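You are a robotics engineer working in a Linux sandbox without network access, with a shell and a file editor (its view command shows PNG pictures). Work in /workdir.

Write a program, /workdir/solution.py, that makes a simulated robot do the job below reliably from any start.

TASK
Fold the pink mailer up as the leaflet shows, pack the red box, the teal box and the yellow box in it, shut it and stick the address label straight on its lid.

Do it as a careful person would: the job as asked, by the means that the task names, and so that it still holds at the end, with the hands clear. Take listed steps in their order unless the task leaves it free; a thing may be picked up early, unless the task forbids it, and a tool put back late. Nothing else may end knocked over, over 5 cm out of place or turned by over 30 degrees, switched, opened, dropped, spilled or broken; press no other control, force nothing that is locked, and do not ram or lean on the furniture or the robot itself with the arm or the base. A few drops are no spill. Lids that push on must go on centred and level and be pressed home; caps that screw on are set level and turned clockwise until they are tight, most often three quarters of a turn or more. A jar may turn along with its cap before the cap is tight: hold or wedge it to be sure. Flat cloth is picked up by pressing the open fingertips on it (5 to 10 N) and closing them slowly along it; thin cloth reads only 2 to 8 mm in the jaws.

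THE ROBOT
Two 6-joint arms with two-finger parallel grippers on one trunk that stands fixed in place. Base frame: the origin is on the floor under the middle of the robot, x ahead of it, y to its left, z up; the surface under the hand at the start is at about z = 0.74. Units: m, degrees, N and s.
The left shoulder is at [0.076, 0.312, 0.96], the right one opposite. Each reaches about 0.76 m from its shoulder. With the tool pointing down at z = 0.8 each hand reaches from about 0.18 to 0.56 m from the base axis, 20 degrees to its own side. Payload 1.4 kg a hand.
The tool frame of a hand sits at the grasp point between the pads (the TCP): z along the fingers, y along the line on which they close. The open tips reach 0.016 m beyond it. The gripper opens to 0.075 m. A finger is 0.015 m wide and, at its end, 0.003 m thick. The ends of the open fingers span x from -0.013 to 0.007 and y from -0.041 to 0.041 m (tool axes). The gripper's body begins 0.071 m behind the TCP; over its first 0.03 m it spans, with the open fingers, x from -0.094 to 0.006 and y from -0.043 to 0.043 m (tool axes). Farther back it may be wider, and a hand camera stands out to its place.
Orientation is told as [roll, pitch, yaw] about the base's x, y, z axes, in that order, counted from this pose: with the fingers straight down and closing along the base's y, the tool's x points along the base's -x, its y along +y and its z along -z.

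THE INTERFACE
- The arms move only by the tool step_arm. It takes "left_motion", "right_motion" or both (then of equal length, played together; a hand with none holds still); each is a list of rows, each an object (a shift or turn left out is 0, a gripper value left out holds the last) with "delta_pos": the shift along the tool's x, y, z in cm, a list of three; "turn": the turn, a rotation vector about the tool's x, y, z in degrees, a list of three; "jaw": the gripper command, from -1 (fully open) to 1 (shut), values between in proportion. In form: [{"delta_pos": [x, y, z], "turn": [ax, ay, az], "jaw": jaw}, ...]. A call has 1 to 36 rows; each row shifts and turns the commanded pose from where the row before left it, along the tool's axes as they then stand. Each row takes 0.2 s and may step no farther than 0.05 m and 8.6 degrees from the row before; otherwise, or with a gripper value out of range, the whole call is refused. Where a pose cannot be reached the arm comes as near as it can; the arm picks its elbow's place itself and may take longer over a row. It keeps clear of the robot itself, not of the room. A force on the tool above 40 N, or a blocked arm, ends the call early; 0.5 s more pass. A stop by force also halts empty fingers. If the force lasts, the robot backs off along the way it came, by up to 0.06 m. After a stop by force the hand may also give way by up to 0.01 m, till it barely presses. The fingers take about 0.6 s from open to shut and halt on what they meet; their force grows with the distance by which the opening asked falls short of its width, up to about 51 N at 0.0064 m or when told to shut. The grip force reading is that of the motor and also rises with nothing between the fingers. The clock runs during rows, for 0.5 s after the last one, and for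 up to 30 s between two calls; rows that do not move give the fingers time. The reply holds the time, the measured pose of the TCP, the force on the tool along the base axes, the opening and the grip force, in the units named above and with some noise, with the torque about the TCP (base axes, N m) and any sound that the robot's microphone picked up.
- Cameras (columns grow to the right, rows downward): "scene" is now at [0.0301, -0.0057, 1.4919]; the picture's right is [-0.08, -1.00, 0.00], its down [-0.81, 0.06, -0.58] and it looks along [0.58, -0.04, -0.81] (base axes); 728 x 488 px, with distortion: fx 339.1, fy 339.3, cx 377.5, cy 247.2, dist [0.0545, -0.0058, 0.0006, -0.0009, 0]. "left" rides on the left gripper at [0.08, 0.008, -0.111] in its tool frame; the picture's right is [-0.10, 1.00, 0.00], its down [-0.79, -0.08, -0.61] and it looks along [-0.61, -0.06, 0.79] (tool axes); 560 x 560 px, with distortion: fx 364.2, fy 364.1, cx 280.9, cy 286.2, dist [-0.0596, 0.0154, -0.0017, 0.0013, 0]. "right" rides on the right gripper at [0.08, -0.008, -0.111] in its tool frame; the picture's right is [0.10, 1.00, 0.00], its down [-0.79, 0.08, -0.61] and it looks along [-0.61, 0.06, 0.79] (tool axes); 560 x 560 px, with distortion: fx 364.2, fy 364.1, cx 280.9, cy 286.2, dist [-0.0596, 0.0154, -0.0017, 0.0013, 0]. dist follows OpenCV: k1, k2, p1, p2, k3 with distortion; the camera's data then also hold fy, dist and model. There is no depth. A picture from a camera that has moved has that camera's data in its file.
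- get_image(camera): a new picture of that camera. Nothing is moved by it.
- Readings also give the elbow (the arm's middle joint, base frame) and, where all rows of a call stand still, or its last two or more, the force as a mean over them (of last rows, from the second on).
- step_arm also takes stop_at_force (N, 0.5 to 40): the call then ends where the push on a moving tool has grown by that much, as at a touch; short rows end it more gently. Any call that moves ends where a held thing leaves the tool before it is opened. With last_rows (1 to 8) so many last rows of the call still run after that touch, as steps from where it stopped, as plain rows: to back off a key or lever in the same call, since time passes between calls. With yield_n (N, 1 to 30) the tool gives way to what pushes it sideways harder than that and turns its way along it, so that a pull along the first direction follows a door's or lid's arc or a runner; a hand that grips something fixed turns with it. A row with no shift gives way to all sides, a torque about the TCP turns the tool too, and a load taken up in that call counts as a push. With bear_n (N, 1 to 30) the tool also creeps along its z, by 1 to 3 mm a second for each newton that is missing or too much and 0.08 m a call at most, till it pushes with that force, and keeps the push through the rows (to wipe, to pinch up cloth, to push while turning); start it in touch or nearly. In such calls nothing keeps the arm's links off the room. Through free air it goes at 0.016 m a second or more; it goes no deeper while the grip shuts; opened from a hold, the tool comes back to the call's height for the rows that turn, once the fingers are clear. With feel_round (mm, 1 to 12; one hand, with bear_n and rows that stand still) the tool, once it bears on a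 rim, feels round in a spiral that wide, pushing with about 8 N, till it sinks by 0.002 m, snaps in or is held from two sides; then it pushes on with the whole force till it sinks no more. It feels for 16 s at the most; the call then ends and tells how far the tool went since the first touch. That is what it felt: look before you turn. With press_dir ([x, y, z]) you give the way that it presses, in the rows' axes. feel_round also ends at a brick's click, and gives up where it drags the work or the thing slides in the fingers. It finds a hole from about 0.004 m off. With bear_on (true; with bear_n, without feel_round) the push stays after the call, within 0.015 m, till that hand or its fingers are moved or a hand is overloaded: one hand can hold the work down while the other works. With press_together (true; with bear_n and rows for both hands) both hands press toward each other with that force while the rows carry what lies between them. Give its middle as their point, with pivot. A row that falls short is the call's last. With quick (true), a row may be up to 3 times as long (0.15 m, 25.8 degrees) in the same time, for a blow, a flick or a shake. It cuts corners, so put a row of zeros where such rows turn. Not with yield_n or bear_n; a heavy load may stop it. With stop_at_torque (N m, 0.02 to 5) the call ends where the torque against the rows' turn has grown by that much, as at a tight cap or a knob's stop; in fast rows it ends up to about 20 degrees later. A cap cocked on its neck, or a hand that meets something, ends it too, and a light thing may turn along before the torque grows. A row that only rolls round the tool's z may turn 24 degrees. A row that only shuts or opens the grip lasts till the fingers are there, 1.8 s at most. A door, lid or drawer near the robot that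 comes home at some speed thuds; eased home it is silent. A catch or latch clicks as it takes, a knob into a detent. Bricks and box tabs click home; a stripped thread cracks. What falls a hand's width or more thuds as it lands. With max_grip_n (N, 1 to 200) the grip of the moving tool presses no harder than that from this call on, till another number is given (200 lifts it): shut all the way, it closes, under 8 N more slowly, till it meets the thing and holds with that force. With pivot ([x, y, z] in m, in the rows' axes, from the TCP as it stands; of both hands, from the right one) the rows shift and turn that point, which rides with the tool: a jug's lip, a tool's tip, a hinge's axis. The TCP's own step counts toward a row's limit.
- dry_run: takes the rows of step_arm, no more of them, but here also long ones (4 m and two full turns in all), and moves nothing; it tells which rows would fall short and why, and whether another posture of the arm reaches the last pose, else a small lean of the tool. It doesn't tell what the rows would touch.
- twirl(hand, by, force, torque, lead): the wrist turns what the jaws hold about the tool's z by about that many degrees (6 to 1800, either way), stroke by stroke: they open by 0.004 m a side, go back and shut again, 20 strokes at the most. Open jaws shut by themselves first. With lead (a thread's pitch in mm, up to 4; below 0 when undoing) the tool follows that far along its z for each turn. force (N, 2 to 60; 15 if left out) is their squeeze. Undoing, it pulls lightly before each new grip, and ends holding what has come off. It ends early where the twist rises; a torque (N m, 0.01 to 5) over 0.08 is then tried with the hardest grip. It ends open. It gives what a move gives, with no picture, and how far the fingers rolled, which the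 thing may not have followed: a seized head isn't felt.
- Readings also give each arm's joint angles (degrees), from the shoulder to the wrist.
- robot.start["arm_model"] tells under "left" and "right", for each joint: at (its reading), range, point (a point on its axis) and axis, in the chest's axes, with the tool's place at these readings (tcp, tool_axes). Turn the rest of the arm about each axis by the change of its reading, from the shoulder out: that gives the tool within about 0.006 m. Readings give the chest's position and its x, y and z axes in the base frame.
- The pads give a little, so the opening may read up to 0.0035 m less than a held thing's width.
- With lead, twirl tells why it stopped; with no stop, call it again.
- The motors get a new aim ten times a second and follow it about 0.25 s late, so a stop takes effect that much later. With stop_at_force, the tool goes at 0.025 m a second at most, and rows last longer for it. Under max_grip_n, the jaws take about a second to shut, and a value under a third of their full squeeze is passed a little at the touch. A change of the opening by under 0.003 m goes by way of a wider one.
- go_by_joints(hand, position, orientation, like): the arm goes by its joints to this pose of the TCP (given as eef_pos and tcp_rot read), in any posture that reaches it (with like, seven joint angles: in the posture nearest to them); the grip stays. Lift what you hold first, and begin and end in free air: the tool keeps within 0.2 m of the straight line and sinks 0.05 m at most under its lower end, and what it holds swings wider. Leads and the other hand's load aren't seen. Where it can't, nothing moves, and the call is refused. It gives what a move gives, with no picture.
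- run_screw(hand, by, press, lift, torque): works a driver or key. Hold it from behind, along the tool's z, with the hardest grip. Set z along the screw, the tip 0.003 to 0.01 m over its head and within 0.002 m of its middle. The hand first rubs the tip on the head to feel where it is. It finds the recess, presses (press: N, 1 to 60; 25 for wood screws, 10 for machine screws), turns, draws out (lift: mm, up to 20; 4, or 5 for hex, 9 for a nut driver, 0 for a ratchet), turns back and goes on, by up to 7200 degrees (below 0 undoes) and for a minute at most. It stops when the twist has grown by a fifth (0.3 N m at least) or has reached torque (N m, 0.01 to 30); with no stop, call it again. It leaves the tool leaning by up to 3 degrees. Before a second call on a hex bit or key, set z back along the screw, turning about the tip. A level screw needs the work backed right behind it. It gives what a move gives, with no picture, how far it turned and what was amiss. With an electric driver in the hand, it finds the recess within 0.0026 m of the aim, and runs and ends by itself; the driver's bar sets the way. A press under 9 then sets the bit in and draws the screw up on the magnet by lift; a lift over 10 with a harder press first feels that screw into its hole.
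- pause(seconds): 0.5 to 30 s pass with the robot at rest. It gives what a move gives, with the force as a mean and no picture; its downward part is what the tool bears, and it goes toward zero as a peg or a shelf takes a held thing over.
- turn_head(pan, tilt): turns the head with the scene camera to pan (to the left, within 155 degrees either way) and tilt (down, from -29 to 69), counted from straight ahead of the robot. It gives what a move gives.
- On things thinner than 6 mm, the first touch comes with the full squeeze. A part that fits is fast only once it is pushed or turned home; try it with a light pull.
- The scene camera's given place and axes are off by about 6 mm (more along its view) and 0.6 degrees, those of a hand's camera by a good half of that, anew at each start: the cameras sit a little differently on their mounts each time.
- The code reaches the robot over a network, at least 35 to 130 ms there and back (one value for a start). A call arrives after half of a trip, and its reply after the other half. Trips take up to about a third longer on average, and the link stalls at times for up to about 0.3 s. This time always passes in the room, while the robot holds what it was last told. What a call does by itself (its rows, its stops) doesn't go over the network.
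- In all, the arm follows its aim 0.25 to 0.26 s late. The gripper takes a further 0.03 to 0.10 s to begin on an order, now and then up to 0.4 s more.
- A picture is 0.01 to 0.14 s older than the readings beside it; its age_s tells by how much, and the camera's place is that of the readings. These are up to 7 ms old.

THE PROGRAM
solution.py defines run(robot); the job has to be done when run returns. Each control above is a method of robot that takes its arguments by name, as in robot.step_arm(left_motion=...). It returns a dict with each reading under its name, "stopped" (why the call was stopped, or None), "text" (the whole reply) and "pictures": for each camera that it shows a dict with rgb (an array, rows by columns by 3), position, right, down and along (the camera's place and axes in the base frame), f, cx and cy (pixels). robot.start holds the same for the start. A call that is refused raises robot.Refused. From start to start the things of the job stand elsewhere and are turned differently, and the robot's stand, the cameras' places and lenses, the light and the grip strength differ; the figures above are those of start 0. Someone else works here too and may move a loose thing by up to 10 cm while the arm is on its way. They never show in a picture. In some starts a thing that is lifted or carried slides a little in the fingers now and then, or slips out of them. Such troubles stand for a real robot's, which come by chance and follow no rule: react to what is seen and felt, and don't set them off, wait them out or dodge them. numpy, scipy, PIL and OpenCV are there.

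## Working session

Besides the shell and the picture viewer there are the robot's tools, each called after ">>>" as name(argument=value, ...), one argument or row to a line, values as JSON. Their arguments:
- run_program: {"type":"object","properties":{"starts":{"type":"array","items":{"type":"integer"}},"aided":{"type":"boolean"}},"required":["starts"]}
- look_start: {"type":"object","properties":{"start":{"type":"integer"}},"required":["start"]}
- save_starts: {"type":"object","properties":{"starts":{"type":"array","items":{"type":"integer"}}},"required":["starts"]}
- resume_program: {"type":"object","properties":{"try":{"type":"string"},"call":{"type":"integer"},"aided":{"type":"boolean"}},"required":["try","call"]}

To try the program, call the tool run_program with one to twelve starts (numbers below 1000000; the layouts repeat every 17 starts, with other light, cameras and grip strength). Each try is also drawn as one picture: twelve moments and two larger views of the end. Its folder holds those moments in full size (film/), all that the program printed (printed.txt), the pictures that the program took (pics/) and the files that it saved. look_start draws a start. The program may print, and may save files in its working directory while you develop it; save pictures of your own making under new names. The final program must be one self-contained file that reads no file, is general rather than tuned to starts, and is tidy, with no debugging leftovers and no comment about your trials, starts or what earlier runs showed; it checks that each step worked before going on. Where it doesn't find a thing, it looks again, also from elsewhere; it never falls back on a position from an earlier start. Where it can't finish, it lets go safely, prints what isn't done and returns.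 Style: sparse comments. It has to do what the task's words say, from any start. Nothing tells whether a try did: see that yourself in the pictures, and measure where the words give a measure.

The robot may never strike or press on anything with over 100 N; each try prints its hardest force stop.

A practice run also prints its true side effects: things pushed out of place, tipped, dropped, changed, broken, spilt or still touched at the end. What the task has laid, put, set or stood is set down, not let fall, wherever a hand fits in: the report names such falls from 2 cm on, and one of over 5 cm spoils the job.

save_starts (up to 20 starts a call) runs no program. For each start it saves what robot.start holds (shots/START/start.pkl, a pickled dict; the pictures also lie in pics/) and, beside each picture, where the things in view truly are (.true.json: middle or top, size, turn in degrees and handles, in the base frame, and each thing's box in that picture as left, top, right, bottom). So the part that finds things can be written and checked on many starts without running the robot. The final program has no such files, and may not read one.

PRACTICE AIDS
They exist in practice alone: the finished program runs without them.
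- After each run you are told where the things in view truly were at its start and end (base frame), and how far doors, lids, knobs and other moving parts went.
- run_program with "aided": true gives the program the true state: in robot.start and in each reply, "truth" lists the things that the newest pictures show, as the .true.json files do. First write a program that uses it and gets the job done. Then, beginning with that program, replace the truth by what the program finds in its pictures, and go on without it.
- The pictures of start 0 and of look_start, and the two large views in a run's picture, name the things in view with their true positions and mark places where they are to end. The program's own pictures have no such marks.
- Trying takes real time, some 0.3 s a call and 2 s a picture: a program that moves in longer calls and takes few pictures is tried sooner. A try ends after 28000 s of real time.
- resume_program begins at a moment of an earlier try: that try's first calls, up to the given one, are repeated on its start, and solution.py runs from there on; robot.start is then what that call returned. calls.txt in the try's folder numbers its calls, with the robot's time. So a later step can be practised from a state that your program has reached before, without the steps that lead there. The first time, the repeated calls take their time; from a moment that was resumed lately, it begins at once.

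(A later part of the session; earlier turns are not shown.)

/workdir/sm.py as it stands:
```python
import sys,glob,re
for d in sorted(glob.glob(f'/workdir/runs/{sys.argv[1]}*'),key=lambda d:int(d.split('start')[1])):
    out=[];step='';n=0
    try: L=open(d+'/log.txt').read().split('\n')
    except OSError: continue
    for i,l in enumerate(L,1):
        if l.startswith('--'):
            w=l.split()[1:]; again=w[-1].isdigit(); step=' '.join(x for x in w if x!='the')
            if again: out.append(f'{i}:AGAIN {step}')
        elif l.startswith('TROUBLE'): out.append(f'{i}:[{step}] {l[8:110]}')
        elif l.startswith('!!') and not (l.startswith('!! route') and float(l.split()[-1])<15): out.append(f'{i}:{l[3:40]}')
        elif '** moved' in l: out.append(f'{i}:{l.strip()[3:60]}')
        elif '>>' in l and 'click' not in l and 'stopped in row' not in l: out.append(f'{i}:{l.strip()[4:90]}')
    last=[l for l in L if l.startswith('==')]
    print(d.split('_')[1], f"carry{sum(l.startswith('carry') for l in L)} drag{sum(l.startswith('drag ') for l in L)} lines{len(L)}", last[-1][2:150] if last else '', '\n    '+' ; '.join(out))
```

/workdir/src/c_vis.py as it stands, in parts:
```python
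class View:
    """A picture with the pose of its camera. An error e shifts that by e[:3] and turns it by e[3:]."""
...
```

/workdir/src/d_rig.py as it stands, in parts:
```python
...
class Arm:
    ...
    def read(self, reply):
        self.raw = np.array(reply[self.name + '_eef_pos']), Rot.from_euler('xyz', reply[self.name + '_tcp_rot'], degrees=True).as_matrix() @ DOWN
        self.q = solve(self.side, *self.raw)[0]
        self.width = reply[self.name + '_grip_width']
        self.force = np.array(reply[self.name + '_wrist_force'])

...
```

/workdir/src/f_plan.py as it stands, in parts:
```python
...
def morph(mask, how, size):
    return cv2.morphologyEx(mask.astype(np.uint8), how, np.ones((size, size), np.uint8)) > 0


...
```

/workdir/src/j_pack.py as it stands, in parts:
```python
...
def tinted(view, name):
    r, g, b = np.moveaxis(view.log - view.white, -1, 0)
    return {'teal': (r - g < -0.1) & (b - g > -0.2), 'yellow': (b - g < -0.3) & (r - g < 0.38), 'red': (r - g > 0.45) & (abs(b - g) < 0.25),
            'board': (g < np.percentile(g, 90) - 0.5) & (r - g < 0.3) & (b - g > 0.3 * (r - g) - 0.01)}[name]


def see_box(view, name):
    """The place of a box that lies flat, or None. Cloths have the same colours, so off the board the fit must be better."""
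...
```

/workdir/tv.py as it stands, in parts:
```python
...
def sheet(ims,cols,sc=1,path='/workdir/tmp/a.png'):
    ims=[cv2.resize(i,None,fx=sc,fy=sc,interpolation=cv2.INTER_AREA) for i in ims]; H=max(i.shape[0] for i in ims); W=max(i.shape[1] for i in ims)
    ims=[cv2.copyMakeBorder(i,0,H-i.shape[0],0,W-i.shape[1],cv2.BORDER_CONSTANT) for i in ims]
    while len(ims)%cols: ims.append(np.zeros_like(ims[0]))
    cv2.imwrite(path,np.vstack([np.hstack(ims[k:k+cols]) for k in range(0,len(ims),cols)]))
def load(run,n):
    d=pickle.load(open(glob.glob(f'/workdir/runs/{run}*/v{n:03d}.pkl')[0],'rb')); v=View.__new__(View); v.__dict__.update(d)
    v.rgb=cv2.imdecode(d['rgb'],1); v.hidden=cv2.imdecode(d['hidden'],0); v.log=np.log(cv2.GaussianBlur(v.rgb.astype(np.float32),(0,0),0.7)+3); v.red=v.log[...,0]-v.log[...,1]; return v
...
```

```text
truly, at the end (base frame, m): address label middle [0.385, -0.045, 0.802], turned -19.0 degrees; purple gift board middle [0.439, 0.16, 0.745], turned -91.0 degrees; label feeder middle [0.51, -0.486, 0.777], turned -98.0 degrees; pink mailer left wall top middle [0.278, -0.004, 0.803], turned to 89.3 degrees (shut 90.0, open 0.0); pink mailer left outer wall middle [0.276, -0.003, 0.772], turned to 89.6 degrees (shut 90.0, open 0.0); pink mailer left lid wing middle [0.284, -0.006, 0.778], turned to 90.8 degrees (shut 90.0, open 0.0); pink mailer back wall middle [0.38, 0.019, 0.772], turned to 91.2 degrees (shut 90.0, open 0.0); yellow polishing cloth middle [0.59, 0.377, 0.757], its own corners [[0.492, 0.399, 0.741], [0.532, 0.38, 0.742], [0.667, 0.332, 0.741], [0.653, 0.462, 0.741]], 27% lying open; pink mailer lid middle [0.362, -0.034, 0.801], turned to 90.9 degrees (shut 90.0, open 0.0)
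truly, parts that move: pink mailer right inner wall turns from 90 (shut) to 0 (open) degrees: 0 at the start, 0 to 107.8 on the way, 92.9 at the end; pink mailer right wall top turns from 90 (shut) to 0 (open) degrees: 0 at the start, 0 to 90.6 on the way, 86.4 at the end; pink mailer right front ear turns from 90 (shut) to 0 (open) degrees: -0 at the start, -7.1 to 172 on the way, 89.5 at the end; pink mailer right outer wall turns from 90 (shut) to 0 (open) degrees: -0 at the start, -0.2 to 90.5 on the way, 89.6 at the end; pink mailer right back ear turns from 90 (shut) to 0 (open) degrees: 0 at the start, -30.3 to 172 on the way, 89.5 at the end; pink mailer right lid wing turns from 90 (shut) to 0 (open) degrees: 0 at the start, 0 to 172.1 on the way, 90.1 at the end; pink mailer front wall turns from 90 (shut) to 0 (open) degrees: 0 at the start, 0 to 142.1 on the way, 89.1 at the end; pink mailer left front ear turns from 90 (shut) to 0 (open) degrees: -0 at the start, -7.1 to 172 on the way, 89.5 at the end
LEFT [] BW91 LID91 t[30 -41 12]-1/0? y[29 29 11]1/0? r[-22 6 11]0/0? a[-2 -25 62]1/2

start 23: the program ran to its end; ended at 712 s after 443 calls; force stops 0; side effects: gift label is still touched; picture: runs/095_start23/film.png
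truly, at the start (base frame, m): pink mailer middle [0.328, -0.182, 0.741], turned -99.0 degrees; red box middle [0.485, 0.149, 0.759], turned 88.0 degrees; pink mailer inside top [0.332, -0.182, 0.742], turned -99.0 degrees; teal box middle [0.57, 0.146, 0.76], turned 88.0 degrees; yellow box middle [0.655, 0.144, 0.759], turned 88.0 degrees; address label middle [0.383, -0.497, 0.815], turned -77.0 degrees; pink mailer right outer wall middle [0.309, -0.302, 0.741], turned to -0.0 degrees (shut 90.0, open 0.0); pink mailer right wall top middle [0.304, -0.335, 0.741], turned to 0.0 degrees (shut 90.0, open 0.0); pink mailer right front ear middle [0.226, -0.28, 0.741], turned to -0.0 degrees (shut 90.0, open 0.0); pink mailer front wall middle [0.242, -0.168, 0.741], turned to 0.0 degrees (shut 90.0, open 0.0); pink mailer right back ear middle [0.395, -0.307, 0.741], turned to 0.0 degrees (shut 90.0, open 0.0); pink mailer back wall middle [0.414, -0.195, 0.741], turned to -0.0 degrees (shut 90.0, open 0.0); pink mailer right inner wall middle [0.299, -0.368, 0.741], turned to 0.0 degrees (shut 90.0, open 0.0); pink mailer right lid wing middle [0.483, -0.313, 0.741], turned to 0.0 degrees (shut 90.0, open 0.0); pink mailer left outer wall middle [0.347, -0.061, 0.741], turned to -0.0 degrees (shut 90.0, open 0.0); pink mailer lid middle [0.499, -0.209, 0.741], turned to -0.0 degrees (shut 90.0, open 0.0)
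truly, at the end (base frame, m): pink mailer middle [0.393, -0.123, 0.741], turned -90.0 degrees; red box middle [0.481, 0.147, 0.759], turned 90.0 degrees; pink mailer inside top [0.397, -0.123, 0.742], turned -90.0 degrees; teal box middle [0.422, -0.157, 0.752], turned 89.0 degrees; yellow box middle [0.662, 0.139, 0.759], turned 74.0 degrees; address label middle [0.383, -0.498, 0.868], turned -77.0 degrees; label feeder middle [0.425, -0.488, 0.777], turned -77.0 degrees; teal display cloth middle [0.555, -0.685, 0.766], its own corners [[0.553, -0.673, 0.741], [0.633, -0.716, 0.741], [0.569, -0.709, 0.793], [0.448, -0.626, 0.741]], 19% lying open; pink mailer right lid wing middle [0.469, -0.228, 0.857], turned to 0.7 degrees (shut 90.0, open 0.0); pink mailer right wall top middle [0.393, -0.211, 0.803], turned to 87.9 degrees (shut 90.0, open 0.0); pink mailer right inner wall middle [0.393, -0.209, 0.773], turned to 91.7 degrees (shut 90.0, open 0.0); yellow polishing cloth middle [0.54, 0.377, 0.757], its own corners [[0.442, 0.399, 0.741], [0.482, 0.38, 0.742], [0.617, 0.332, 0.741], [0.603, 0.462, 0.741]], 27% lying open; pink mailer front wall middle [0.337, -0.123, 0.772], turned to 89.7 degrees (shut 90.0, open 0.0); pink mailer lid middle [0.469, -0.122, 0.855], turned to -12.9 degrees (shut 90.0, open 0.0); pink mailer tuck flap middle [0.494, -0.122, 0.934], turned to -0.7 degrees (shut 90.0, open 0.0); pink mailer back wall middle [0.451, -0.122, 0.772], turned to 85.9 degrees (shut 90.0, open 0.0)
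truly, parts that move: pink mailer right outer wall turns from 90 (shut) to 0 (open) degrees: -0 at the start, -0.3 to 90.5 on the way, 89.6 at the end; pink mailer right wall top turns from 90 (shut) to 0 (open) degrees: 0 at the start, -0.2 to 100.3 on the way, 87.9 at the end; pink mailer right front ear turns from 90 (shut) to 0 (open) degrees: -0 at the start, -15.1 to 172 on the way, 89.5 at the end; pink mailer front wall turns from 90 (shut) to 0 (open) degrees: 0 at the start, 0 to 145.7 on the way, 89.7 at the end; pink mailer right back ear turns from 90 (shut) to 0 (open) degrees: 0 at the start, -23.3 to 171.5 on the way, 89.5 at the end; pink mailer back wall turns from 90 (shut) to 0 (open) degrees: -0 at the start, -0.2 to 159.8 on the way, 85.9 at the end; pink mailer right inner wall turns from 90 (shut) to 0 (open) degrees: 0 at the start, 0 to 109.2 on the way, 91.7 at the end; pink mailer right lid wing turns from 90 (shut) to 0 (open) degrees: 0 at the start, 0 to 0.9 on the way, 0.7 at the end
LEFT ['pack the yellow box']  t[29 -34 12]179/0 y[269 262 19]164/0 r[92 272 19]178/0 a[-10 -374 75]13/0

start 24: the program ran to its end; ended at 733 s after 444 calls; force stops 1, the hardest at 40 N; side effects: gift label is still touched; picture: runs/095_start24/film.png
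truly, at the start (base frame, m): pink mailer middle [0.344, -0.25, 0.741], turned -111.0 degrees; red box middle [0.529, 0.121, 0.759], turned -91.0 degrees; pink mailer inside top [0.348, -0.251, 0.742], turned -111.0 degrees; teal box middle [0.444, 0.123, 0.76], turned -91.0 degrees; yellow box middle [0.359, 0.125, 0.759], turned -91.0 degrees; address label middle [0.365, -0.507, 0.815], turned -122.0 degrees; pink mailer front wall middle [0.263, -0.219, 0.741], turned to 0.0 degrees (shut 90.0, open 0.0); pink mailer right front ear middle [0.223, -0.325, 0.741], turned to -0.0 degrees (shut 90.0, open 0.0); pink mailer right outer wall middle [0.3, -0.364, 0.741], turned to -0.0 degrees (shut 90.0, open 0.0); pink mailer back wall middle [0.425, -0.281, 0.741], turned to -0.0 degrees (shut 90.0, open 0.0); pink mailer right wall top middle [0.288, -0.395, 0.741], turned to 0.0 degrees (shut 90.0, open 0.0); pink mailer left front ear middle [0.305, -0.113, 0.741], turned to -0.0 degrees (shut 90.0, open 0.0); pink mailer left outer wall middle [0.388, -0.136, 0.741], turned to -0.0 degrees (shut 90.0, open 0.0); pink mailer right back ear middle [0.383, -0.386, 0.741], turned to 0.0 degrees (shut 90.0, open 0.0); pink mailer right inner wall middle [0.276, -0.425, 0.741], turned to 0.0 degrees (shut 90.0, open 0.0); pink mailer left wall top middle [0.4, -0.105, 0.741], turned to 0.0 degrees (shut 90.0, open 0.0)
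truly, at the end (base frame, m): pink mailer middle [0.453, -0.171, 0.741], turned -71.0 degrees; red box middle [0.528, 0.121, 0.759], turned -92.0 degrees; pink mailer inside top [0.457, -0.17, 0.742], turned -71.0 degrees; teal box middle [0.444, 0.124, 0.76], turned -91.0 degrees; yellow box middle [0.357, 0.126, 0.759], turned -92.0 degrees; address label middle [0.363, -0.508, 0.864], turned -122.0 degrees; label feeder middle [0.402, -0.529, 0.777], turned -121.0 degrees; pink mailer right front ear middle [0.444, -0.266, 0.775], turned to 92.7 degrees (shut 90.0, open 0.0); pink mailer right wall top middle [0.501, -0.312, 0.757], turned to 135.0 degrees (shut 90.0, open 0.0); pink mailer right outer wall middle [0.492, -0.286, 0.748], turned to 13.6 degrees (shut 90.0, open 0.0); pink mailer right inner wall middle [0.491, -0.283, 0.751], turned to 45.6 degrees (shut 90.0, open 0.0); pink mailer front wall middle [0.393, -0.192, 0.771], turned to 76.2 degrees (shut 90.0, open 0.0); pink mailer right back ear middle [0.516, -0.243, 0.774], turned to 91.9 degrees (shut 90.0, open 0.0); pink mailer right lid wing middle [0.574, -0.242, 0.852], turned to -1.0 degrees (shut 90.0, open 0.0); teal display cloth middle [0.555, -0.735, 0.766], its own corners [[0.553, -0.723, 0.741], [0.633, -0.766, 0.741], [0.569, -0.759, 0.793], [0.448, -0.676, 0.741]], 19% lying open; purple gift board middle [0.444, 0.123, 0.745], turned -91.0 degrees
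truly, parts that move: pink mailer front wall turns from 90 (shut) to 0 (open) degrees: 0 at the start, 0 to 144.8 on the way, 76.2 at the end; pink mailer right front ear turns from 90 (shut) to 0 (open) degrees: -0 at the start, -13.2 to 172 on the way, 92.7 at the end; pink mailer right outer wall turns from 90 (shut) to 0 (open) degrees: -0 at the start, -0.1 to 90.6 on the way, 13.6 at the end; pink mailer back wall turns from 90 (shut) to 0 (open) degrees: -0 at the start, -0.1 to 154.8 on the way, 80.7 at the end; pink mailer right wall top turns from 90 (shut) to 0 (open) degrees: 0 at the start, -0.2 to 164.2 on the way, 135 at the end; pink mailer left front ear turns from 90 (shut) to 0 (open) degrees: -0 at the start, -13.2 to 172 on the way, 71.2 at the end; pink mailer left outer wall turns from 90 (shut) to 0 (open) degrees: -0 at the start, -0.1 to 16.3 on the way, 2.3 at the end; pink mailer right back ear turns from 90 (shut) to 0 (open) degrees: 0 at the start, -30.4 to 172 on the way, 91.9 at the end
LEFT ['roll the right wall'] FW76 RFE93 RIW46 ROW14 RWT135

start 27: the program ran to its end; ended at 749 s after 487 calls; force stops 1, the hardest at 40 N; side effects: gift board was pushed out of place; gift label is still touched; picture: runs/095_start27/film.png
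truly, at the start (base frame, m): pink mailer middle [0.449, 0.056, 0.741], turned -52.0 degrees; red box middle [0.506, 0.323, 0.761], turned -109.0 degrees; pink mailer inside top [0.452, 0.059, 0.742], turned -52.0 degrees; teal box middle [0.425, 0.351, 0.761], turned -109.0 degrees; yellow box middle [0.345, 0.378, 0.76], turned -109.0 degrees; address label middle [0.462, -0.295, 0.815], turned -72.0 degrees; pink mailer left inner wall middle [0.333, 0.204, 0.741], turned to -0.0 degrees (shut 90.0, open 0.0); pink mailer left wall top middle [0.353, 0.178, 0.741], turned to -0.0 degrees (shut 90.0, open 0.0); pink mailer left outer wall middle [0.374, 0.152, 0.741], turned to -0.0 degrees (shut 90.0, open 0.0); label feeder middle [0.503, -0.282, 0.777], turned -72.0 degrees; pink mailer left back ear middle [0.446, 0.198, 0.741], turned to -0.0 degrees (shut 90.0, open 0.0); pink mailer left front ear middle [0.312, 0.092, 0.741], turned to 0.0 degrees (shut 90.0, open 0.0); purple gift board middle [0.425, 0.351, 0.746], turned -109.0 degrees; pink mailer left lid wing middle [0.52, 0.247, 0.741], turned to -0.1 degrees (shut 90.0, open 0.0); pink mailer back wall middle [0.518, 0.11, 0.741], turned to 0.0 degrees (shut 90.0, open 0.0); pink mailer front wall middle [0.381, 0.003, 0.741], turned to 0.0 degrees (shut 90.0, open 0.0)
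truly, at the end (base frame, m): pink mailer middle [0.427, -0.013, 0.741], turned -167.0 degrees; red box middle [0.388, 0.252, 0.759], turned -143.0 degrees; pink mailer inside top [0.428, -0.017, 0.742], turned -167.0 degrees; teal box middle [0.34, 0.316, 0.76], turned -143.0 degrees; yellow box middle [0.292, 0.384, 0.759], turned -144.0 degrees; address label middle [0.455, -0.294, 0.878], turned -72.0 degrees; label feeder middle [0.503, -0.282, 0.777], turned -72.0 degrees; pink mailer right lid wing middle [0.34, -0.106, 0.858], turned to -1.1 degrees (shut 90.0, open 0.0); pink mailer tuck flap middle [0.443, -0.084, 0.938], turned to 21.7 degrees (shut 90.0, open 0.0); pink mailer lid middle [0.443, -0.082, 0.857], turned to -3.0 degrees (shut 90.0, open 0.0); purple gift board middle [0.341, 0.316, 0.745], turned -143.0 degrees; pink mailer back wall middle [0.44, -0.071, 0.772], turned to 84.1 degrees (shut 90.0, open 0.0); pink mailer left lid wing middle [0.546, -0.059, 0.858], turned to -1.7 degrees (shut 90.0, open 0.0); pink mailer right wall top middle [0.34, -0.032, 0.803], turned to 86.7 degrees (shut 90.0, open 0.0); pink mailer right outer wall middle [0.338, -0.033, 0.772], turned to 89.6 degrees (shut 90.0, open 0.0); teal display cloth middle [0.605, -0.535, 0.766], its own corners [[0.603, -0.523, 0.741], [0.683, -0.566, 0.741], [0.619, -0.559, 0.793], [0.498, -0.476, 0.741]], 19% lying open
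truly, parts that move: pink mailer left inner wall turns from 90 (shut) to 0 (open) degrees: -0 at the start, -0.1 to 104.7 on the way, 88.7 at the end; pink mailer left wall top turns from 90 (shut) to 0 (open) degrees: -0 at the start, -0 to 99 on the way, 90.7 at the end; pink mailer left outer wall turns from 90 (shut) to 0 (open) degrees: -0 at the start, -0.7 to 90.4 on the way, 89.5 at the end; pink mailer left back ear turns from 90 (shut) to 0 (open) degrees: -0 at the start, -26 to 172 on the way, 89.5 at the end; pink mailer left front ear turns from 90 (shut) to 0 (open) degrees: 0 at the start, -8.5 to 172 on the way, 89.5 at the end; pink mailer left lid wing turns from 90 (shut) to 0 (open) degrees: -0.1 at the start, -10.8 to 0.1 on the way, -1.7 at the end; pink mailer back wall turns from 90 (shut) to 0 (open) degrees: 0 at the start, 0 to 152.8 on the way, 84.1 at the end; pink mailer front wall turns from 90 (shut) to 0 (open) degrees: 0 at the start, 0 to 143.4 on the way, 89.9 at the end
LEFT ['pack the teal box'] RIW93 RWT87

start 29: the program ran to its end; ended at 790 s after 469 calls; force stops 0; side effects: none; picture: runs/095_start29/film.png
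truly, at the start (base frame, m): pink mailer middle [0.298, -0.154, 0.741], turned -75.0 degrees; red box middle [0.44, 0.131, 0.759], turned -105.0 degrees; pink mailer inside top [0.301, -0.153, 0.742], turned -75.0 degrees; teal box middle [0.358, 0.154, 0.76], turned -105.0 degrees; yellow box middle [0.276, 0.177, 0.759], turned -105.0 degrees; address label middle [0.309, -0.462, 0.815], turned -119.0 degrees; purple gift board middle [0.358, 0.154, 0.745], turned -105.0 degrees; pink mailer left inner wall middle [0.247, 0.027, 0.741], turned to 0.0 degrees (shut 90.0, open 0.0); pink mailer left wall top middle [0.256, -0.005, 0.741], turned to 0.0 degrees (shut 90.0, open 0.0); pink mailer left back ear middle [0.35, -0.022, 0.741], turned to 0.0 degrees (shut 90.0, open 0.0); pink mailer left outer wall middle [0.265, -0.037, 0.741], turned to -0.0 degrees (shut 90.0, open 0.0); pink mailer left lid wing middle [0.437, -0.006, 0.741], turned to 0.0 degrees (shut 90.0, open 0.0); pink mailer right outer wall middle [0.33, -0.272, 0.741], turned to -0.0 degrees (shut 90.0, open 0.0); pink mailer right wall top middle [0.339, -0.304, 0.741], turned to 0.0 degrees (shut 90.0, open 0.0); pink mailer right front ear middle [0.245, -0.286, 0.741], turned to -0.0 degrees (shut 90.0, open 0.0); pink mailer right inner wall middle [0.348, -0.336, 0.741], turned to 0.0 degrees (shut 90.0, open 0.0)
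truly, at the end (base frame, m): pink mailer middle [0.395, -0.143, 0.741], turned -90.0 degrees; red box middle [0.439, 0.132, 0.759], turned -106.0 degrees; pink mailer inside top [0.399, -0.143, 0.742], turned -90.0 degrees; teal box middle [0.358, 0.154, 0.76], turned -105.0 degrees; yellow box middle [0.277, 0.178, 0.759], turned -106.0 degrees; address label middle [0.309, -0.462, 0.815], turned -119.0 degrees; label feeder middle [0.347, -0.483, 0.777], turned -119.0 degrees; pink mailer right wall top middle [0.394, -0.232, 0.803], turned to 88.0 degrees (shut 90.0, open 0.0); pink mailer right outer wall middle [0.394, -0.234, 0.772], turned to 89.6 degrees (shut 90.0, open 0.0); pink mailer right lid wing middle [0.464, -0.25, 0.857], turned to -0.2 degrees (shut 90.0, open 0.0); pink mailer right inner wall middle [0.394, -0.229, 0.773], turned to 91.3 degrees (shut 90.0, open 0.0); purple gift board middle [0.358, 0.154, 0.745], turned -105.0 degrees; pink mailer front wall middle [0.339, -0.143, 0.772], turned to 90.4 degrees (shut 90.0, open 0.0); yellow polishing cloth middle [0.49, 0.377, 0.757], its own corners [[0.392, 0.399, 0.741], [0.432, 0.38, 0.742], [0.567, 0.332, 0.741], [0.553, 0.462, 0.741]], 27% lying open; teal display cloth middle [0.505, -0.685, 0.766], its own corners [[0.503, -0.673, 0.741], [0.583, -0.716, 0.741], [0.519, -0.709, 0.793], [0.398, -0.626, 0.741]], 19% lying open; pink mailer lid middle [0.465, -0.144, 0.856], turned to -15.5 degrees (shut 90.0, open 0.0)
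truly, parts that move: pink mailer left inner wall turns from 90 (shut) to 0 (open) degrees: 0 at the start, -0.2 to 98.2 on the way, 91.6 at the end; pink mailer left wall top turns from 90 (shut) to 0 (open) degrees: 0 at the start, -0.3 to 100.8 on the way, 88.6 at the end; pink mailer left back ear turns from 90 (shut) to 0 (open) degrees: 0 at the start, -30.8 to 172 on the way, 89.5 at the end; pink mailer left outer wall turns from 90 (shut) to 0 (open) degrees: -0 at the start, -0.2 to 90.4 on the way, 89.6 at the end; pink mailer left lid wing turns from 90 (shut) to 0 (open) degrees: 0 at the start, 0 to 0.5 on the way, 0.3 at the end; pink mailer right outer wall turns from 90 (shut) to 0 (open) degrees: -0 at the start, -0.1 to 90.7 on the way, 89.6 at the end; pink mailer right wall top turns from 90 (shut) to 0 (open) degrees: 0 at the start, 0 to 88.2 on the way, 88 at the end; pink mailer right front ear turns from 90 (shut) to 0 (open) degrees: -0 at the start, -14.6 to 172 on the way, 89.5 at the end
LEFT ['pack the teal box']

start 30: the program ran to its end; ended at 845 s after 532 calls; force stops 0; side effects: gift label is still touched; picture: runs/095_start30/film.png
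truly, at the start (base frame, m): pink mailer middle [0.332, -0.24, 0.741], turned -53.0 degrees; red box middle [0.301, 0.133, 0.759], turned 100.0 degrees; pink mailer inside top [0.335, -0.238, 0.742], turned -53.0 degrees; teal box middle [0.385, 0.148, 0.76], turned 100.0 degrees; yellow box middle [0.468, 0.164, 0.759], turned 100.0 degrees; address label middle [0.384, -0.503, 0.815], turned -126.0 degrees; pink mailer front wall middle [0.262, -0.292, 0.741], turned to 0.0 degrees (shut 90.0, open 0.0); pink mailer right outer wall middle [0.405, -0.338, 0.741], turned to -0.0 degrees (shut 90.0, open 0.0); pink mailer right front ear middle [0.331, -0.382, 0.741], turned to -0.0 degrees (shut 90.0, open 0.0); pink mailer back wall middle [0.401, -0.188, 0.741], turned to -0.0 degrees (shut 90.0, open 0.0); pink mailer right wall top middle [0.424, -0.365, 0.741], turned to 0.0 degrees (shut 90.0, open 0.0); purple gift board middle [0.385, 0.148, 0.745], turned 100.0 degrees; pink mailer right back ear middle [0.468, -0.28, 0.741], turned to 0.0 degrees (shut 90.0, open 0.0); pink mailer right inner wall middle [0.444, -0.391, 0.741], turned to 0.0 degrees (shut 90.0, open 0.0); pink mailer left inner wall middle [0.219, -0.089, 0.741], turned to 0.0 degrees (shut 90.0, open 0.0); pink mailer left front ear middle [0.195, -0.201, 0.741], turned to -0.0 degrees (shut 90.0, open 0.0)
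truly, at the end (base frame, m): pink mailer middle [0.336, -0.077, 0.741], turned -23.0 degrees; address label middle [0.378, -0.498, 0.87], turned -127.0 degrees; label feeder middle [0.419, -0.528, 0.777], turned -126.0 degrees; purple gift board middle [0.385, 0.148, 0.745], turned 100.0 degrees; teal display cloth middle [0.555, -0.735, 0.766], its own corners [[0.553, -0.723, 0.741], [0.633, -0.766, 0.741], [0.569, -0.759, 0.793], [0.448, -0.676, 0.741]], 19% lying open; pink mailer front wall middle [0.314, -0.128, 0.772], turned to 91.0 degrees (shut 90.0, open 0.0); pink mailer tuck flap middle [0.315, -0.126, 0.771], turned to 86.8 degrees (shut 90.0, open 0.0); pink mailer right wall top middle [0.417, -0.112, 0.803], turned to 88.7 degrees (shut 90.0, open 0.0); pink mailer right outer wall middle [0.419, -0.113, 0.772], turned to 89.6 degrees (shut 90.0, open 0.0); yellow polishing cloth middle [0.54, 0.327, 0.757], its own corners [[0.442, 0.349, 0.741], [0.482, 0.33, 0.742], [0.617, 0.282, 0.741], [0.603, 0.412, 0.741]], 27% lying open; pink mailer right inner wall middle [0.415, -0.111, 0.773], turned to 90.6 degrees (shut 90.0, open 0.0); pink mailer right lid wing middle [0.412, -0.108, 0.778], turned to 90.8 degrees (shut 90.0, open 0.0); pink mailer lid middle [0.336, -0.075, 0.801], turned to 92.7 degrees (shut 90.0, open 0.0); pink mailer left wall top middle [0.254, -0.042, 0.803], turned to 94.9 degrees (shut 90.0, open 0.0); pink mailer left outer wall middle [0.252, -0.041, 0.772], turned to 89.6 degrees (shut 90.0, open 0.0); pink mailer left lid wing middle [0.261, -0.043, 0.778], turned to 90.5 degrees (shut 90.0, open 0.0)
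truly, parts that move: pink mailer front wall turns from 90 (shut) to 0 (open) degrees: 0 at the start, 0 to 144.9 on the way, 91 at the end; pink mailer right outer wall turns from 90 (shut) to 0 (open) degrees: -0 at the start, -0.5 to 90.5 on the way, 89.6 at the end; pink mailer right front ear turns from 90 (shut) to 0 (open) degrees: -0 at the start, -13.2 to 172 on the way, 89.5 at the end; pink mailer back wall turns from 90 (shut) to 0 (open) degrees: -0 at the start, -0.2 to 160.4 on the way, 89.5 at the end; pink mailer right wall top turns from 90 (shut) to 0 (open) degrees: 0 at the start, -0.3 to 102.7 on the way, 88.7 at the end; pink mailer right back ear turns from 90 (shut) to 0 (open) degrees: 0 at the start, -25.5 to 171.9 on the way, 89.5 at the end; pink mailer right inner wall turns from 90 (shut) to 0 (open) degrees: 0 at the start, 0 to 110.1 on the way, 90.6 at the end; pink mailer left inner wall turns from 90 (shut) to 0 (open) degrees: 0 at the start, 0 to 108.3 on the way, 84.5 at the end
LEFT ['stick the label on'] BW90 LIW84 LWT95 TF87 t[29 -46 12]179/0? y[20 30 11]-176/0? r[-24 2 11]-179/0? a[-373 -211 75]-103/0

start 32: the program ran to its end; ended at 668 s after 426 calls; force stops 0; side effects: gift label is still touched; picture: runs/095_start32/film.png
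truly, at the start (base frame, m): pink mailer middle [0.394, -0.113, 0.741], turned -92.0 degrees; red box middle [0.677, 0.189, 0.759], turned -104.0 degrees; pink mailer inside top [0.398, -0.113, 0.742], turned -92.0 degrees; teal box middle [0.595, 0.209, 0.76], turned -104.0 degrees; yellow box middle [0.512, 0.229, 0.759], turned -104.0 degrees; address label middle [0.43, -0.518, 0.815], turned -83.0 degrees; pink mailer left inner wall middle [0.402, 0.075, 0.741], turned to 0.0 degrees (shut 90.0, open 0.0); pink mailer left wall top middle [0.401, 0.042, 0.741], turned to 0.0 degrees (shut 90.0, open 0.0); pink mailer left front ear middle [0.314, 0.003, 0.741], turned to -0.0 degrees (shut 90.0, open 0.0); pink mailer left outer wall middle [0.399, 0.009, 0.741], turned to -0.0 degrees (shut 90.0, open 0.0); pink mailer right front ear middle [0.305, -0.223, 0.741], turned to -0.0 degrees (shut 90.0, open 0.0); pink mailer front wall middle [0.308, -0.11, 0.741], turned to 0.0 degrees (shut 90.0, open 0.0); pink mailer right outer wall middle [0.39, -0.235, 0.741], turned to -0.0 degrees (shut 90.0, open 0.0); pink mailer right wall top middle [0.388, -0.268, 0.741], turned to 0.0 degrees (shut 90.0, open 0.0); pink mailer left back ear middle [0.484, -0.004, 0.741], turned to 0.0 degrees (shut 90.0, open 0.0); pink mailer right inner wall middle [0.387, -0.301, 0.741], turned to 0.0 degrees (shut 90.0, open 0.0)
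truly, at the end (base frame, m): pink mailer middle [0.393, -0.119, 0.741], turned -88.0 degrees; red box middle [0.509, 0.231, 0.759], turned -101.0 degrees; pink mailer inside top [0.397, -0.119, 0.742], turned -88.0 degrees; teal box middle [0.465, 0.241, 0.76], turned -101.0 degrees; yellow box middle [0.418, 0.249, 0.749], turned -101.0 degrees; address label middle [0.425, -0.515, 0.874], turned -83.0 degrees; label feeder middle [0.472, -0.513, 0.777], turned -83.0 degrees; teal display cloth middle [0.605, -0.685, 0.766], its own corners [[0.603, -0.673, 0.741], [0.683, -0.716, 0.741], [0.619, -0.709, 0.793], [0.498, -0.626, 0.741]], 19% lying open; pink mailer right lid wing middle [0.481, -0.222, 0.854], turned to -0.7 degrees (shut 90.0, open 0.0); pink mailer right wall top middle [0.395, -0.208, 0.803], turned to 95.5 degrees (shut 90.0, open 0.0); pink mailer right outer wall middle [0.395, -0.21, 0.772], turned to 89.6 degrees (shut 90.0, open 0.0); pink mailer right inner wall middle [0.395, -0.205, 0.772], turned to 83.8 degrees (shut 90.0, open 0.0); pink mailer left inner wall middle [0.388, 0.069, 0.744], turned to -0.5 degrees (shut 90.0, open 0.0); pink mailer left wall top middle [0.389, 0.036, 0.743], turned to -0.7 degrees (shut 90.0, open 0.0); pink mailer lid middle [0.477, -0.117, 0.853], turned to -19.2 degrees (shut 90.0, open 0.0); pink mailer front wall middle [0.336, -0.121, 0.772], turned to 89.0 degrees (shut 90.0, open 0.0)
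truly, parts that move: pink mailer left inner wall turns from 90 (shut) to 0 (open) degrees: 0 at the start, -0.5 to 0.8 on the way, -0.5 at the end; pink mailer left wall top turns from 90 (shut) to 0 (open) degrees: 0 at the start, -0.7 to 1.3 on the way, -0.7 at the end; pink mailer left front ear turns from 90 (shut) to 0 (open) degrees: -0 at the start, -35 to 172 on the way, 90.9 at the end; pink mailer left outer wall turns from 90 (shut) to 0 (open) degrees: -0 at the start, -0.2 to 16.6 on the way, 1.9 at the end; pink mailer right front ear turns from 90 (shut) to 0 (open) degrees: -0 at the start, -35 to 172 on the way, 89.5 at the end; pink mailer front wall turns from 90 (shut) to 0 (open) degrees: 0 at the start, 0 to 152.5 on the way, 89 at the end; pink mailer right outer wall turns from 90 (shut) to 0 (open) degrees: -0 at the start, -0 to 90.6 on the way, 89.6 at the end; pink mailer right wall top turns from 90 (shut) to 0 (open) degrees: 0 at the start, -0.2 to 96.7 on the way, 95.5 at the end
LEFT ['roll the right wall'] RIW84 RWT96
```

```bash
cd /workdir; mkdir -p old/src_095 && cp src/*.py old/src_095/; python sm.py 095
```

```text
start17 carry8 drag1 lines398  pack the teal box (not yet): call 442 t 683.4 view 101 M423,-65,-20 LID-14  
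    72:room right -1 None ; 104:AGAIN fold back wall 1 ; 139:route right 18 3 [0 16] 9.66 9.66 61. ; 140:room right 1 None ; 167:route left 19 2 [0 18] -4.41 -4.41 74 ; 168:'left hand out of reach, approached as far as the arm can: row 22 (row 22: the arm wou ; 183:route left 10 3 [0 18] -4.85 -4.85 57 ; 229:route right 25 1 [1 16] 2.74 2.74 62. ; 326:AGAIN pack teal box 1 ; 332:AGAIN pack teal box 2 ; 338:AGAIN pack teal box 3 ; 344:[pack teal box 3] hopeless given up M423,-65,-20 LID-14 ; 349:AGAIN test teal 1 ; 353:AGAIN test teal 2 ; 368:moved red box [-77 -2 0] ; 369:moved teal box [-37 -1 0] ; 370:AGAIN test red 1 ; 376:moved red box [26 0 0] ; 377:moved teal box [24 0 0] ; 379:moved teal box [-18 0 0] ; 381:AGAIN test red 2 ; 394:moved address label [1 0 6] ; 395:moved address label [-3 -1 56]
start18 carry9 drag1 lines508  stick the label on: call 617 t 913.4 view 129 M347,-63,69 BW91 LLW95 LWT85 TF89 t[27 -40 12]89/0? y[24 27 11]90/0? r[-24 -2 11]3/0? a[0 -23 62]2/2 
    61:room right 0 None ; 91:room right -9 None ; 231:AGAIN roll left wall 1 ; 271:room right -9 None ; 272:room right -3 top ; 274:room right -3 None ; 423:route left 12 3 [0 16] 4.73 4.73 9.56
start19 carry10 drag1 lines517  fold the left wing (not yet): call 569 t 940.0 view 127 M370,10,16 LID-20 t[20 -45 12]179/0 y[28 23 11]-179/0 r[-27 -8 11]-3/0 a[-40 -364 75]-1/0 
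    93:room left 0 gone ; 99:AGAIN fold back wall 1 ; 122:room left -10 gone ; 146:room right -4 None ; 147:'right hand out of reach, approached as far as the arm can: row 21 (row 21: the arm wo ; 163:AGAIN crease front wall 1 ; 176:room right -4 None ; 177:'right hand out of reach, approached as far as the arm can: row 21 (row 21: the arm wo ; 196:AGAIN crease front wall 2 ; 208:'right hand out of reach, approached as far as the arm can: row 21 (row 21: the arm wo ; 209:[crease front wall 2] a pose was out of reach M411,-20,-98 FW52 RFE-6 ; 210:room right -17 None ; 211:'right hand out of reach, approached as far as the arm can: row 10 (row 10: joint 4 at ; 213:'left hand out of reach, approached as far as the arm can: row 3 (row 3: the arm would ; 214:'the left upper arm leant on something, up to 6 N'] ; 218:AGAIN crease front wall 3 ; 249:route right 22 1 [1 17] 7.97 7.97 73. ; 416:AGAIN pack yellow box 1 ; 469:[fold left wing] the hand met something M339,1,1 BW89 LID-21 ; 473:AGAIN fold left wing 1 ; 479:[fold left wing 1] the fingers missed the card M349,3,5 BW89 ; 484:AGAIN fold left wing 2 ; 490:[fold left wing 2] the fingers missed the card M354,4,7 BW89 ; 495:AGAIN fold left wing 3 ; 501:[fold left wing 3] the fingers missed the card M365,8,13 BW89 ; 506:[fold left wing 3] hopeless given up M370,10,16 LID-20
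start20 carry13 drag1 lines401  roll the right wall (not yet): call 467 t 795.8 view 99 M374,-229,10 FW78 LID-14 RIW75 ROW16 RWT14  
    136:'left hand out of reach, approached as far as the arm can: row 1 (row 1: the arm would ; 138:route right 13 3 [0 13] 7.31 7.31 41. ; 139:'the left forearm leant on something, up to 5 N'] ; 169:moved red box [-1 4 0] ; 180:moved red box [-1 4 0] ; 181:moved teal box [-1 5 0] ; 186:moved purple gift board [-2 5 0] ; 189:AGAIN fold left ears in 1 ; 274:AGAIN roll right wall 1 ; 281:[roll right wall 1] the fingers missed the card M387,-214,1 FW87 LFE97 LOW5 RBE55 RIW50 ROW6 RWT78 ; 285:AGAIN roll right wall 2 ; 316:moved red box [-6 0 0] ; 323:AGAIN roll right wall 3 ; 350:[roll right wall 3] the fingers missed the card M369,-236,11/1 FW87 LFE87 LOW5 RIW76 ROW15 RWT14 ; 356:[roll right wall 3] hopeless given up M374,-229,10 FW78 LID-14 RIW75 ROW16 RWT14 ; 360:moved teal box [-29 -8 0] ; 361:AGAIN test teal 1 ; 370:moved teal box [4 -5 0] ; 386:moved red box [4 1 0] ; 391:moved red box [5 -2 0] ; 397:moved address label [1 0 6] ; 398:moved address label [-4 -1 55]
start21 carry13 drag2 lines507  stick the label on: call 630 t 977.4 view 137 M307,47,81 BW91 LID91 TF88 t[29 -44 12]-177/0? y[16 29 11]-176/0? r[-25 -2 11]-175/0? a[-1 -30 62]-1/ 
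    19:moved red box [0 -7 -1] ; 20:moved teal box [1 -4 -1] ; 22:moved purple gift board [1 -5 -1] ; 95:AGAIN fold back wall 1 ; 154:route left 25 3 [1 13] 8.99 8.99 80.8 ; 167:route left 3 3 [1 13] 5 5 23.14 79.5  ; 308:moved teal box [-26 -15 0] ; 310:AGAIN pack teal box 1 ; 419:route left 9 3 [0 16] -11.23 -11.23 1 ; 423:route left 8 3 [0 16] -3.05 -3.05 65. ; 424:room left 0 None ; 431:route left 8 3 [1 18] -12.2 -12.2 12.
start22 carry9 drag0 lines550  stick the label on: call 646 t 1000.6 view 130 M362,-32,70 BW91 LID91 t[30 -41 12]-1/0? y[29 29 11]1/0? r[-22 6 11]0/0? a[-2 -25 62]1/2 
    91:route right 20 1 [1 17] 8.31 8.31 62. ; 111:'left hand out of reach, approached as far as the arm can: row 1 (row 1: the arm would ; 113:route right 13 3 [0 13] 3.55 3.55 33. ; 239:[roll left wall] stopped in row 1 (left hand): the arm was blocked; the commanded pose is now the measured one M448,-15 ; 244:AGAIN roll left wall 1 ; 277:AGAIN roll left wall 2 ; 302:AGAIN roll left wall 3 ; 470:route left 8 1 [0 16] -7.32 -7.32 11.
start23 carry5 drag2 lines370  pack the yellow box (not yet): call 410 t 646.5 view 94 M393,-123,0 LID-13 t[29 -34 12]179/0 y[269 262 19]164/0 r[92 272 19]178/0 a[-10 -374 75]13/ 
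    131:route right 11 3 [0 13] -9.57 -9.57 2 ; 159:AGAIN fold left ears in 1 ; 175:room right -5 None ; 291:moved yellow box [7 -5 0] ; 295:AGAIN pack yellow box 1 ; 298:room left -28 None ; 300:room left -31 None ; 302:[pack yellow box 1] stopped in row 4 (left hand): the arm was blocked; the commanded pose is now the measured one M393,-12 ; 303:room left -6 None ; 308:AGAIN pack yellow box 2 ; 312:room left -2 None ; 314:[pack yellow box 2] stopped in row 2 (left hand): the arm was blocked; the commanded pose is now the measured one M393,-12 ; 315:room left -3 None ; 319:AGAIN pack yellow box 3 ; 325:[pack yellow box 3] hopeless given up M393,-123,0 LID-13 ; 330:room left -3 None ; 332:[test yellow] stopped in row 2 (left hand): the arm was blocked; the commanded pose is now the measured one ; 333:room left -5 None ; 335:AGAIN test yellow 1 ; 338:room left -4 None ; 340:[test yellow 1] stopped in row 2 (left hand): the arm was blocked; the commanded pose is now the measured one ; 341:room left -4 None ; 344:AGAIN test yellow 2 ; 347:room left -11 None ; 349:[test yellow 2] stopped in row 3 (left hand): the arm was blocked; the commanded pose is now the measured one ; 350:room left -5 None ; 361:moved red box [-4 -2 0] ; 366:moved address label [3 0 7] ; 367:moved address label [-3 -1 46]
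start24 carry5 drag2 lines346  roll the right wall (not yet): call 410 t 670.1 view 88 M453,-171,19 FW76 RFE93 RIW46 ROW14 RWT135  
    223:AGAIN roll right wall 1 ; 231:[roll right wall 1] the fingers missed the card M370,-190,0/1 FW87 LOW3 RBE58 RIW-10 RWT136 ; 237:AGAIN roll right wall 2 ; 258:room right -16 None ; 279:AGAIN roll right wall 3 ; 293:room right -13 None ; 314:[roll right wall 3] hopeless given up M453,-171,19 FW76 RFE93 RIW46 ROW14 RWT135 ; 342:moved address label [5 -4 9] ; 343:moved address label [-7 3 40]
start27 carry9 drag0 lines388  pack the teal box (not yet): call 440 t 679.3 view 91 M427,-13,-77 RIW93 RWT87  
    18:AGAIN draw mailer clear 1 ; 49:moved red box [4 7 -1] ; 50:moved teal box [4 4 0] ; 52:moved red box [-4 -6 0] ; 53:moved teal box [-3 -4 0] ; 55:moved red box [-49 -50 0] ; 56:moved teal box [-37 -27 0] ; 57:moved yellow box [-25 -4 0] ; 59:moved red box [-73 -39 0] ; 60:moved teal box [-52 -18 0] ; 61:moved yellow box [-29 3 0] ; 65:moved purple gift board [-88 -45 0] ; 83:moved red box [-3 4 -1] ; 84:moved teal box [-2 4 -1] ; 140:moved red box [16 9 0] ; 141:moved teal box [10 4 0] ; 142:moved yellow box [3 4 -1] ; 147:moved purple gift board [9 8 -1] ; 188:moved red box [-5 1 0] ; 189:moved teal box [-4 2 0] ; 193:moved purple gift board [-4 1 0] ; 206:moved yellow box [-4 2 0] ; 297:[roll left wall] stopped in row 2 (left hand): the force on the tool passed its limit at 40 N (the readings are from af ; 301:AGAIN roll left wall 1 ; 327:'the left forearm leant on something, up to 5 N'] ; 329:'the left forearm leant on something, up to 5 N'] ; 330:'the left forearm leant on something, up to 8 N'] ; 342:AGAIN pack teal box 1 ; 346:AGAIN pack teal box 2 ; 350:AGAIN pack teal box 3 ; 354:[pack teal box 3] hopeless given up M427,-13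,-77 RIW93 RWT87 ; 357:AGAIN test teal 1 ; 359:AGAIN test teal 2 ; 363:[test yellow] the yellow box lies where it cannot be gripped ; 364:AGAIN test yellow 1 ; 366:[test yellow 1] the yellow box lies where it cannot be gripped ; 367:AGAIN test yellow 2 ; 380:moved red box [-4 3 0] ; 384:moved address label [-3 1 6] ; 385:moved address label [-4 0 58]
start29 carry6 drag3 lines327  pack the teal box (not yet): call 424 t 705.0 view 95 M395,-143,0   
    129:route right 13 3 [0 13] 7.93 7.93 40. ; 246:AGAIN roll left wall 1 ; 285:AGAIN pack teal box 1 ; 289:AGAIN pack teal box 2 ; 293:AGAIN pack teal box 3 ; 297:[pack teal box 3] hopeless given up M395,-143,0  ; 300:AGAIN test teal 1 ; 302:AGAIN test teal 2 ; 320:room right -2 None ; 321:room right -2 None ; 322:moved address label [2 -1 -5] ; 323:room right -1 None ; 324:moved address label [-2 1 5]
start30 carry11 drag5 lines484  stick the label on (not yet): call 525 t 826.0 view 124 M336,-77,67 BW90 LIW84 LWT95 TF87 t[29 -46 12]179/0? y[20 30 11]-176/0? r[-24 2 11]-179/0?  
    46:"right hand out of reach, approached as far as the arm can: row 5 (row 5: the arm woul ; 47:[fold back wall] a pose was out of reach M357,-237,40 FW49 ; 50:AGAIN fold back wall 1 ; 54:"right hand out of reach, approached as far as the arm can: row 4 (row 4: the arm woul ; 57:[fold back wall 1] the fingers missed the card M374,-226,38 FW42 ; 60:AGAIN fold back wall 2 ; 65:[fold back wall 2] the fingers missed the card M400,-204,38 FW57 ; 68:AGAIN fold back wall 3 ; 116:room right -2 None ; 142:route right 10 1 [0 13] -7.92 -7.92 3 ; 313:moved yellow box [-32 -123 -10] ; 318:AGAIN pack yellow box 1 ; 410:route left 8 1 [0 12] -5.7 -5.7 10.14 ; 456:[stick label on] the hands cannot slide the mailer M336,-77,67 BW90 LIW84 LWT95 TF87 ; 459:AGAIN stick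 label on 1 ; 462:[stick label on 1] the hands cannot slide the mailer M336,-77,67 BW90 LIW84 LWT95 TF87 ; 465:AGAIN stick label on 2 ; 468:[stick label on 2] the hands cannot slide the mailer M336,-77,67 BW90 LIW84 LWT95 TF87 ; 471:AGAIN stick label on 3 ; 474:[stick label on 3] the hands cannot slide the mailer M336,-77,67 BW90 LIW84 LWT95 TF87 ; 477:[stick label on 3] hopeless given up M336,-77,67 BW90 LIW84 LWT95 TF87
start32 carry3 drag2 lines306  roll the right wall (not yet): call 372 t 581.7 view 83 M393,-119,2 RIW84 RWT96  
    100:AGAIN fold back wall 1 ; 230:AGAIN roll right wall 1 ; 239:[roll right wall 1] the fingers missed the card M398,-113,0/2 LOW3 ; 242:AGAIN roll right wall 2 ; 249:[roll right wall 2] the fingers missed the card M396,-116,1/2 LOW2 RIW87 RWT93 ; 252:AGAIN roll right wall 3 ; 259:[roll right wall 3] the fingers missed the card M394,-122,1/2 LOW2 RIW84 RWT96 ; 263:[roll right wall 3] hopeless given up M393,-119,2 RIW84 RWT96 ; 266:AGAIN test teal 1 ; 268:AGAIN test teal 2 ; 279:room left -6 None ; 280:room left -5 None ; 281:moved red box [-135 32 0] ; 282:moved teal box [-96 23 0] ; 283:moved yellow box [-61 14 -4] ; 284:AGAIN test red 1 ; 288:moved red box [25 -5 0] ; 289:moved teal box [25 -5 0] ; 293:AGAIN test red 2 ; 295:moved red box [-58 15 0] ; 296:moved teal box [-59 14 0] ; 297:moved yellow box [-33 6 -6] ; 302:moved address label [1 0 6] ; 303:moved address label [-6 3 53]
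```

```bash
cd /workdir && p(){ echo "## $1"; sed -n "$2p" runs/095_start$1/log.txt | grep -v '^   look\|^==' | cut -c1-170; }; p 17 320,331; p 17 345,352;  p 29 279,288; p 27 338,345; p 27 361,363; p 32 264,269
```

```text
## 17
-- pack the teal box 
   ways 0 0 65.31
box teal [506.2 283 0] 10 54.64 50 (0, 0, 0, 40)
   miss left [9.1 7.9 -5.7] [-1 0.4 -0.3]
-- pack the teal box 1
   ways 0 0 65.31
   miss left [-10.4 -3.5 -0.9] [0.3 0.2 -0.8]
box teal [506.2 283.1 0.3] 10 54.65 50 (0, 0, 0, 40)
   miss left [8.2 4.5 -11.8] [-0.2 0.1 1]
## 17
   miss left [-7.6 -4.3 -1.8] [0.9 -0.3 0.4]
-- test teal 
box teal [506.2 283 0] 10 54.64 50 (0, 0, 0, 40)
   miss left [6.9 10.7 -13.4] [-2.3 0 0.2]
-- test teal 1
   miss left [-10.2 -4.1 -2] [-0.4 -0.2 -0.4]
box teal [506.2 283.1 0.3] 10 54.65 50 (0, 0, 0, 40)
   miss left [11 7.3 -10.1] [0.6 -0.7 0.3]
## 29
led      r c [-74 -41 34] d [1 -3 0] w 1.4 F [-1 -2 0] | M395,-144,0/1 BW90 LID-15
led      r c [-74 -40 34] d [1 -5 0] w 1.4 F [0 -1 0] | M395,-144,0/1 BW90 LID-15
   ways 0 0 17.83
box teal [355.3 154.9 -14] 10 17.83 50 (0, 0, 0, 40)
-- pack the teal box 1
   ways 0 0 17.83
box teal [355.3 155 -14.2] 10 17.83 50 (0, 0, 0, 40)
## 27
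-- pack the teal box 
   ways 0 0 43.4
box teal [330.8 323 35.5] 10 30.77 50 (0, 0, 0, 40)
-- pack the teal box 1
   ways 0 0 43.4
box teal [330.7 322.8 35.7] 10 30.6 50 (0, 0, 0, 40)
## 27
-- test yellow 
box yellow [280.5 391 35.1] 10 1.73 55 (0, 0, 0, 40)
TROUBLE the yellow box lies where it cannot be gripped
## 32
-- test teal 
box teal [596.4 212.6 -15.2] 10 69.08 50 (0, 0, 0, 40)
-- test teal 1
box teal [596.4 212.8 -15.4] 10 69.07 50 (0, 0, 0, 40)
-- test teal 2
box teal [596.3 213.1 -14.6] 10 69.12 50 (0, 0, 0, 40)
```

```bash
cd /workdir && cat > tmp/t6.py <<'E'
exec(open('/workdir/tv.py').read())
import re
def views(run):
    for f in sorted(glob.glob(f'runs/{run}/v*.pkl')):
        yield int(f[-7:-4]), pickle.load(open(f,'rb'))
def ld(run,n):
    d=pickle.load(open(f'/workdir/runs/{run}/v{n:03d}.pkl','rb')); v=View.__new__(View); v.__dict__.update(d)
    v.rgb=cv2.imdecode(d['rgb'],1); v.hidden=cv2.imdecode(d['hidden'],0); v.log=np.log(cv2.GaussianBlur(v.rgb.astype(np.float32),(0,0),0.7)+3); v.red=v.log[...,0]-v.log[...,1]; return v
def boxviews(name):
    for s in (17,18,19,20,21,22,23,24,27,29,30,32):
        run=f'095_start{s}'; 
        for n,d in views(run):
            t=d['truth'].get(name+' box')
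            if n>60 and d['cam']=='left' and t and np.hypot(*(np.array(t['centre'])-d['hands'][0][0][0])[:2])<0.02 and d['hands'][0][1]>0.06: yield run,n
E
cat > tmp/t7.py <<'E'
exec(open('/workdir/tmp/t6.py').read())
ims=[];seen=set()
for run,n in boxviews('teal'):
    if run in seen: continue
    seen.add(run); v=ld(run,n); b=see_box(v,'teal'); t=v.truth['teal box']
    print(run,n,None if not b else ((np.array([b['x'],b['y']])-t['centre'][:2])*1000).round(),v.white)
    im=v.rgb[:,:,::-1].copy()
    for m,c in ((tinted(v,'teal'),(0,255,0)),(v.hidden,(0,200,200))): cv2.drawContours(im,cv2.findContours(morph(m,cv2.MORPH_OPEN,3).astype(np.uint8),cv2.RETR_LIST,cv2.CHAIN_APPROX_NONE)[0],-1,c,2)
    cv2.putText(im,run[9:]+(' ok' if b else ''),(20,60),0,2,(0,0,255),3); ims.append(im)
sheet(ims,6,0.42)
E
python tmp/t7.py
```

```text
095_start17 91 None [5.5517 5.5146 5.4276]
095_start18 81 [-2. -4.] [5.2634 5.2088 5.1177]
095_start19 101 [-2. 10.] [5.3065 5.2022 5.1209]
095_start20 103 [-11.   3.] [5.2939 5.2249 5.1247]
095_start22 85 [ 1. -8.] [5.507  5.415  5.3271]
095_start23 82 [-5. -2.] [5.3508 5.2445 5.1455]
095_start24 90 [-2.  1.] [5.2352 5.1568 5.1015]
095_start27 85 [  1. -17.] [5.5507 5.4596 5.3286]
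095_start29 89 [-12. -26.] [5.3658 5.2693 5.182 ]
095_start30 84 [-0. -5.] [5.243  5.1304 4.9859]
095_start32 85 [24. -6.] [5.3866 5.2706 5.2149]
```

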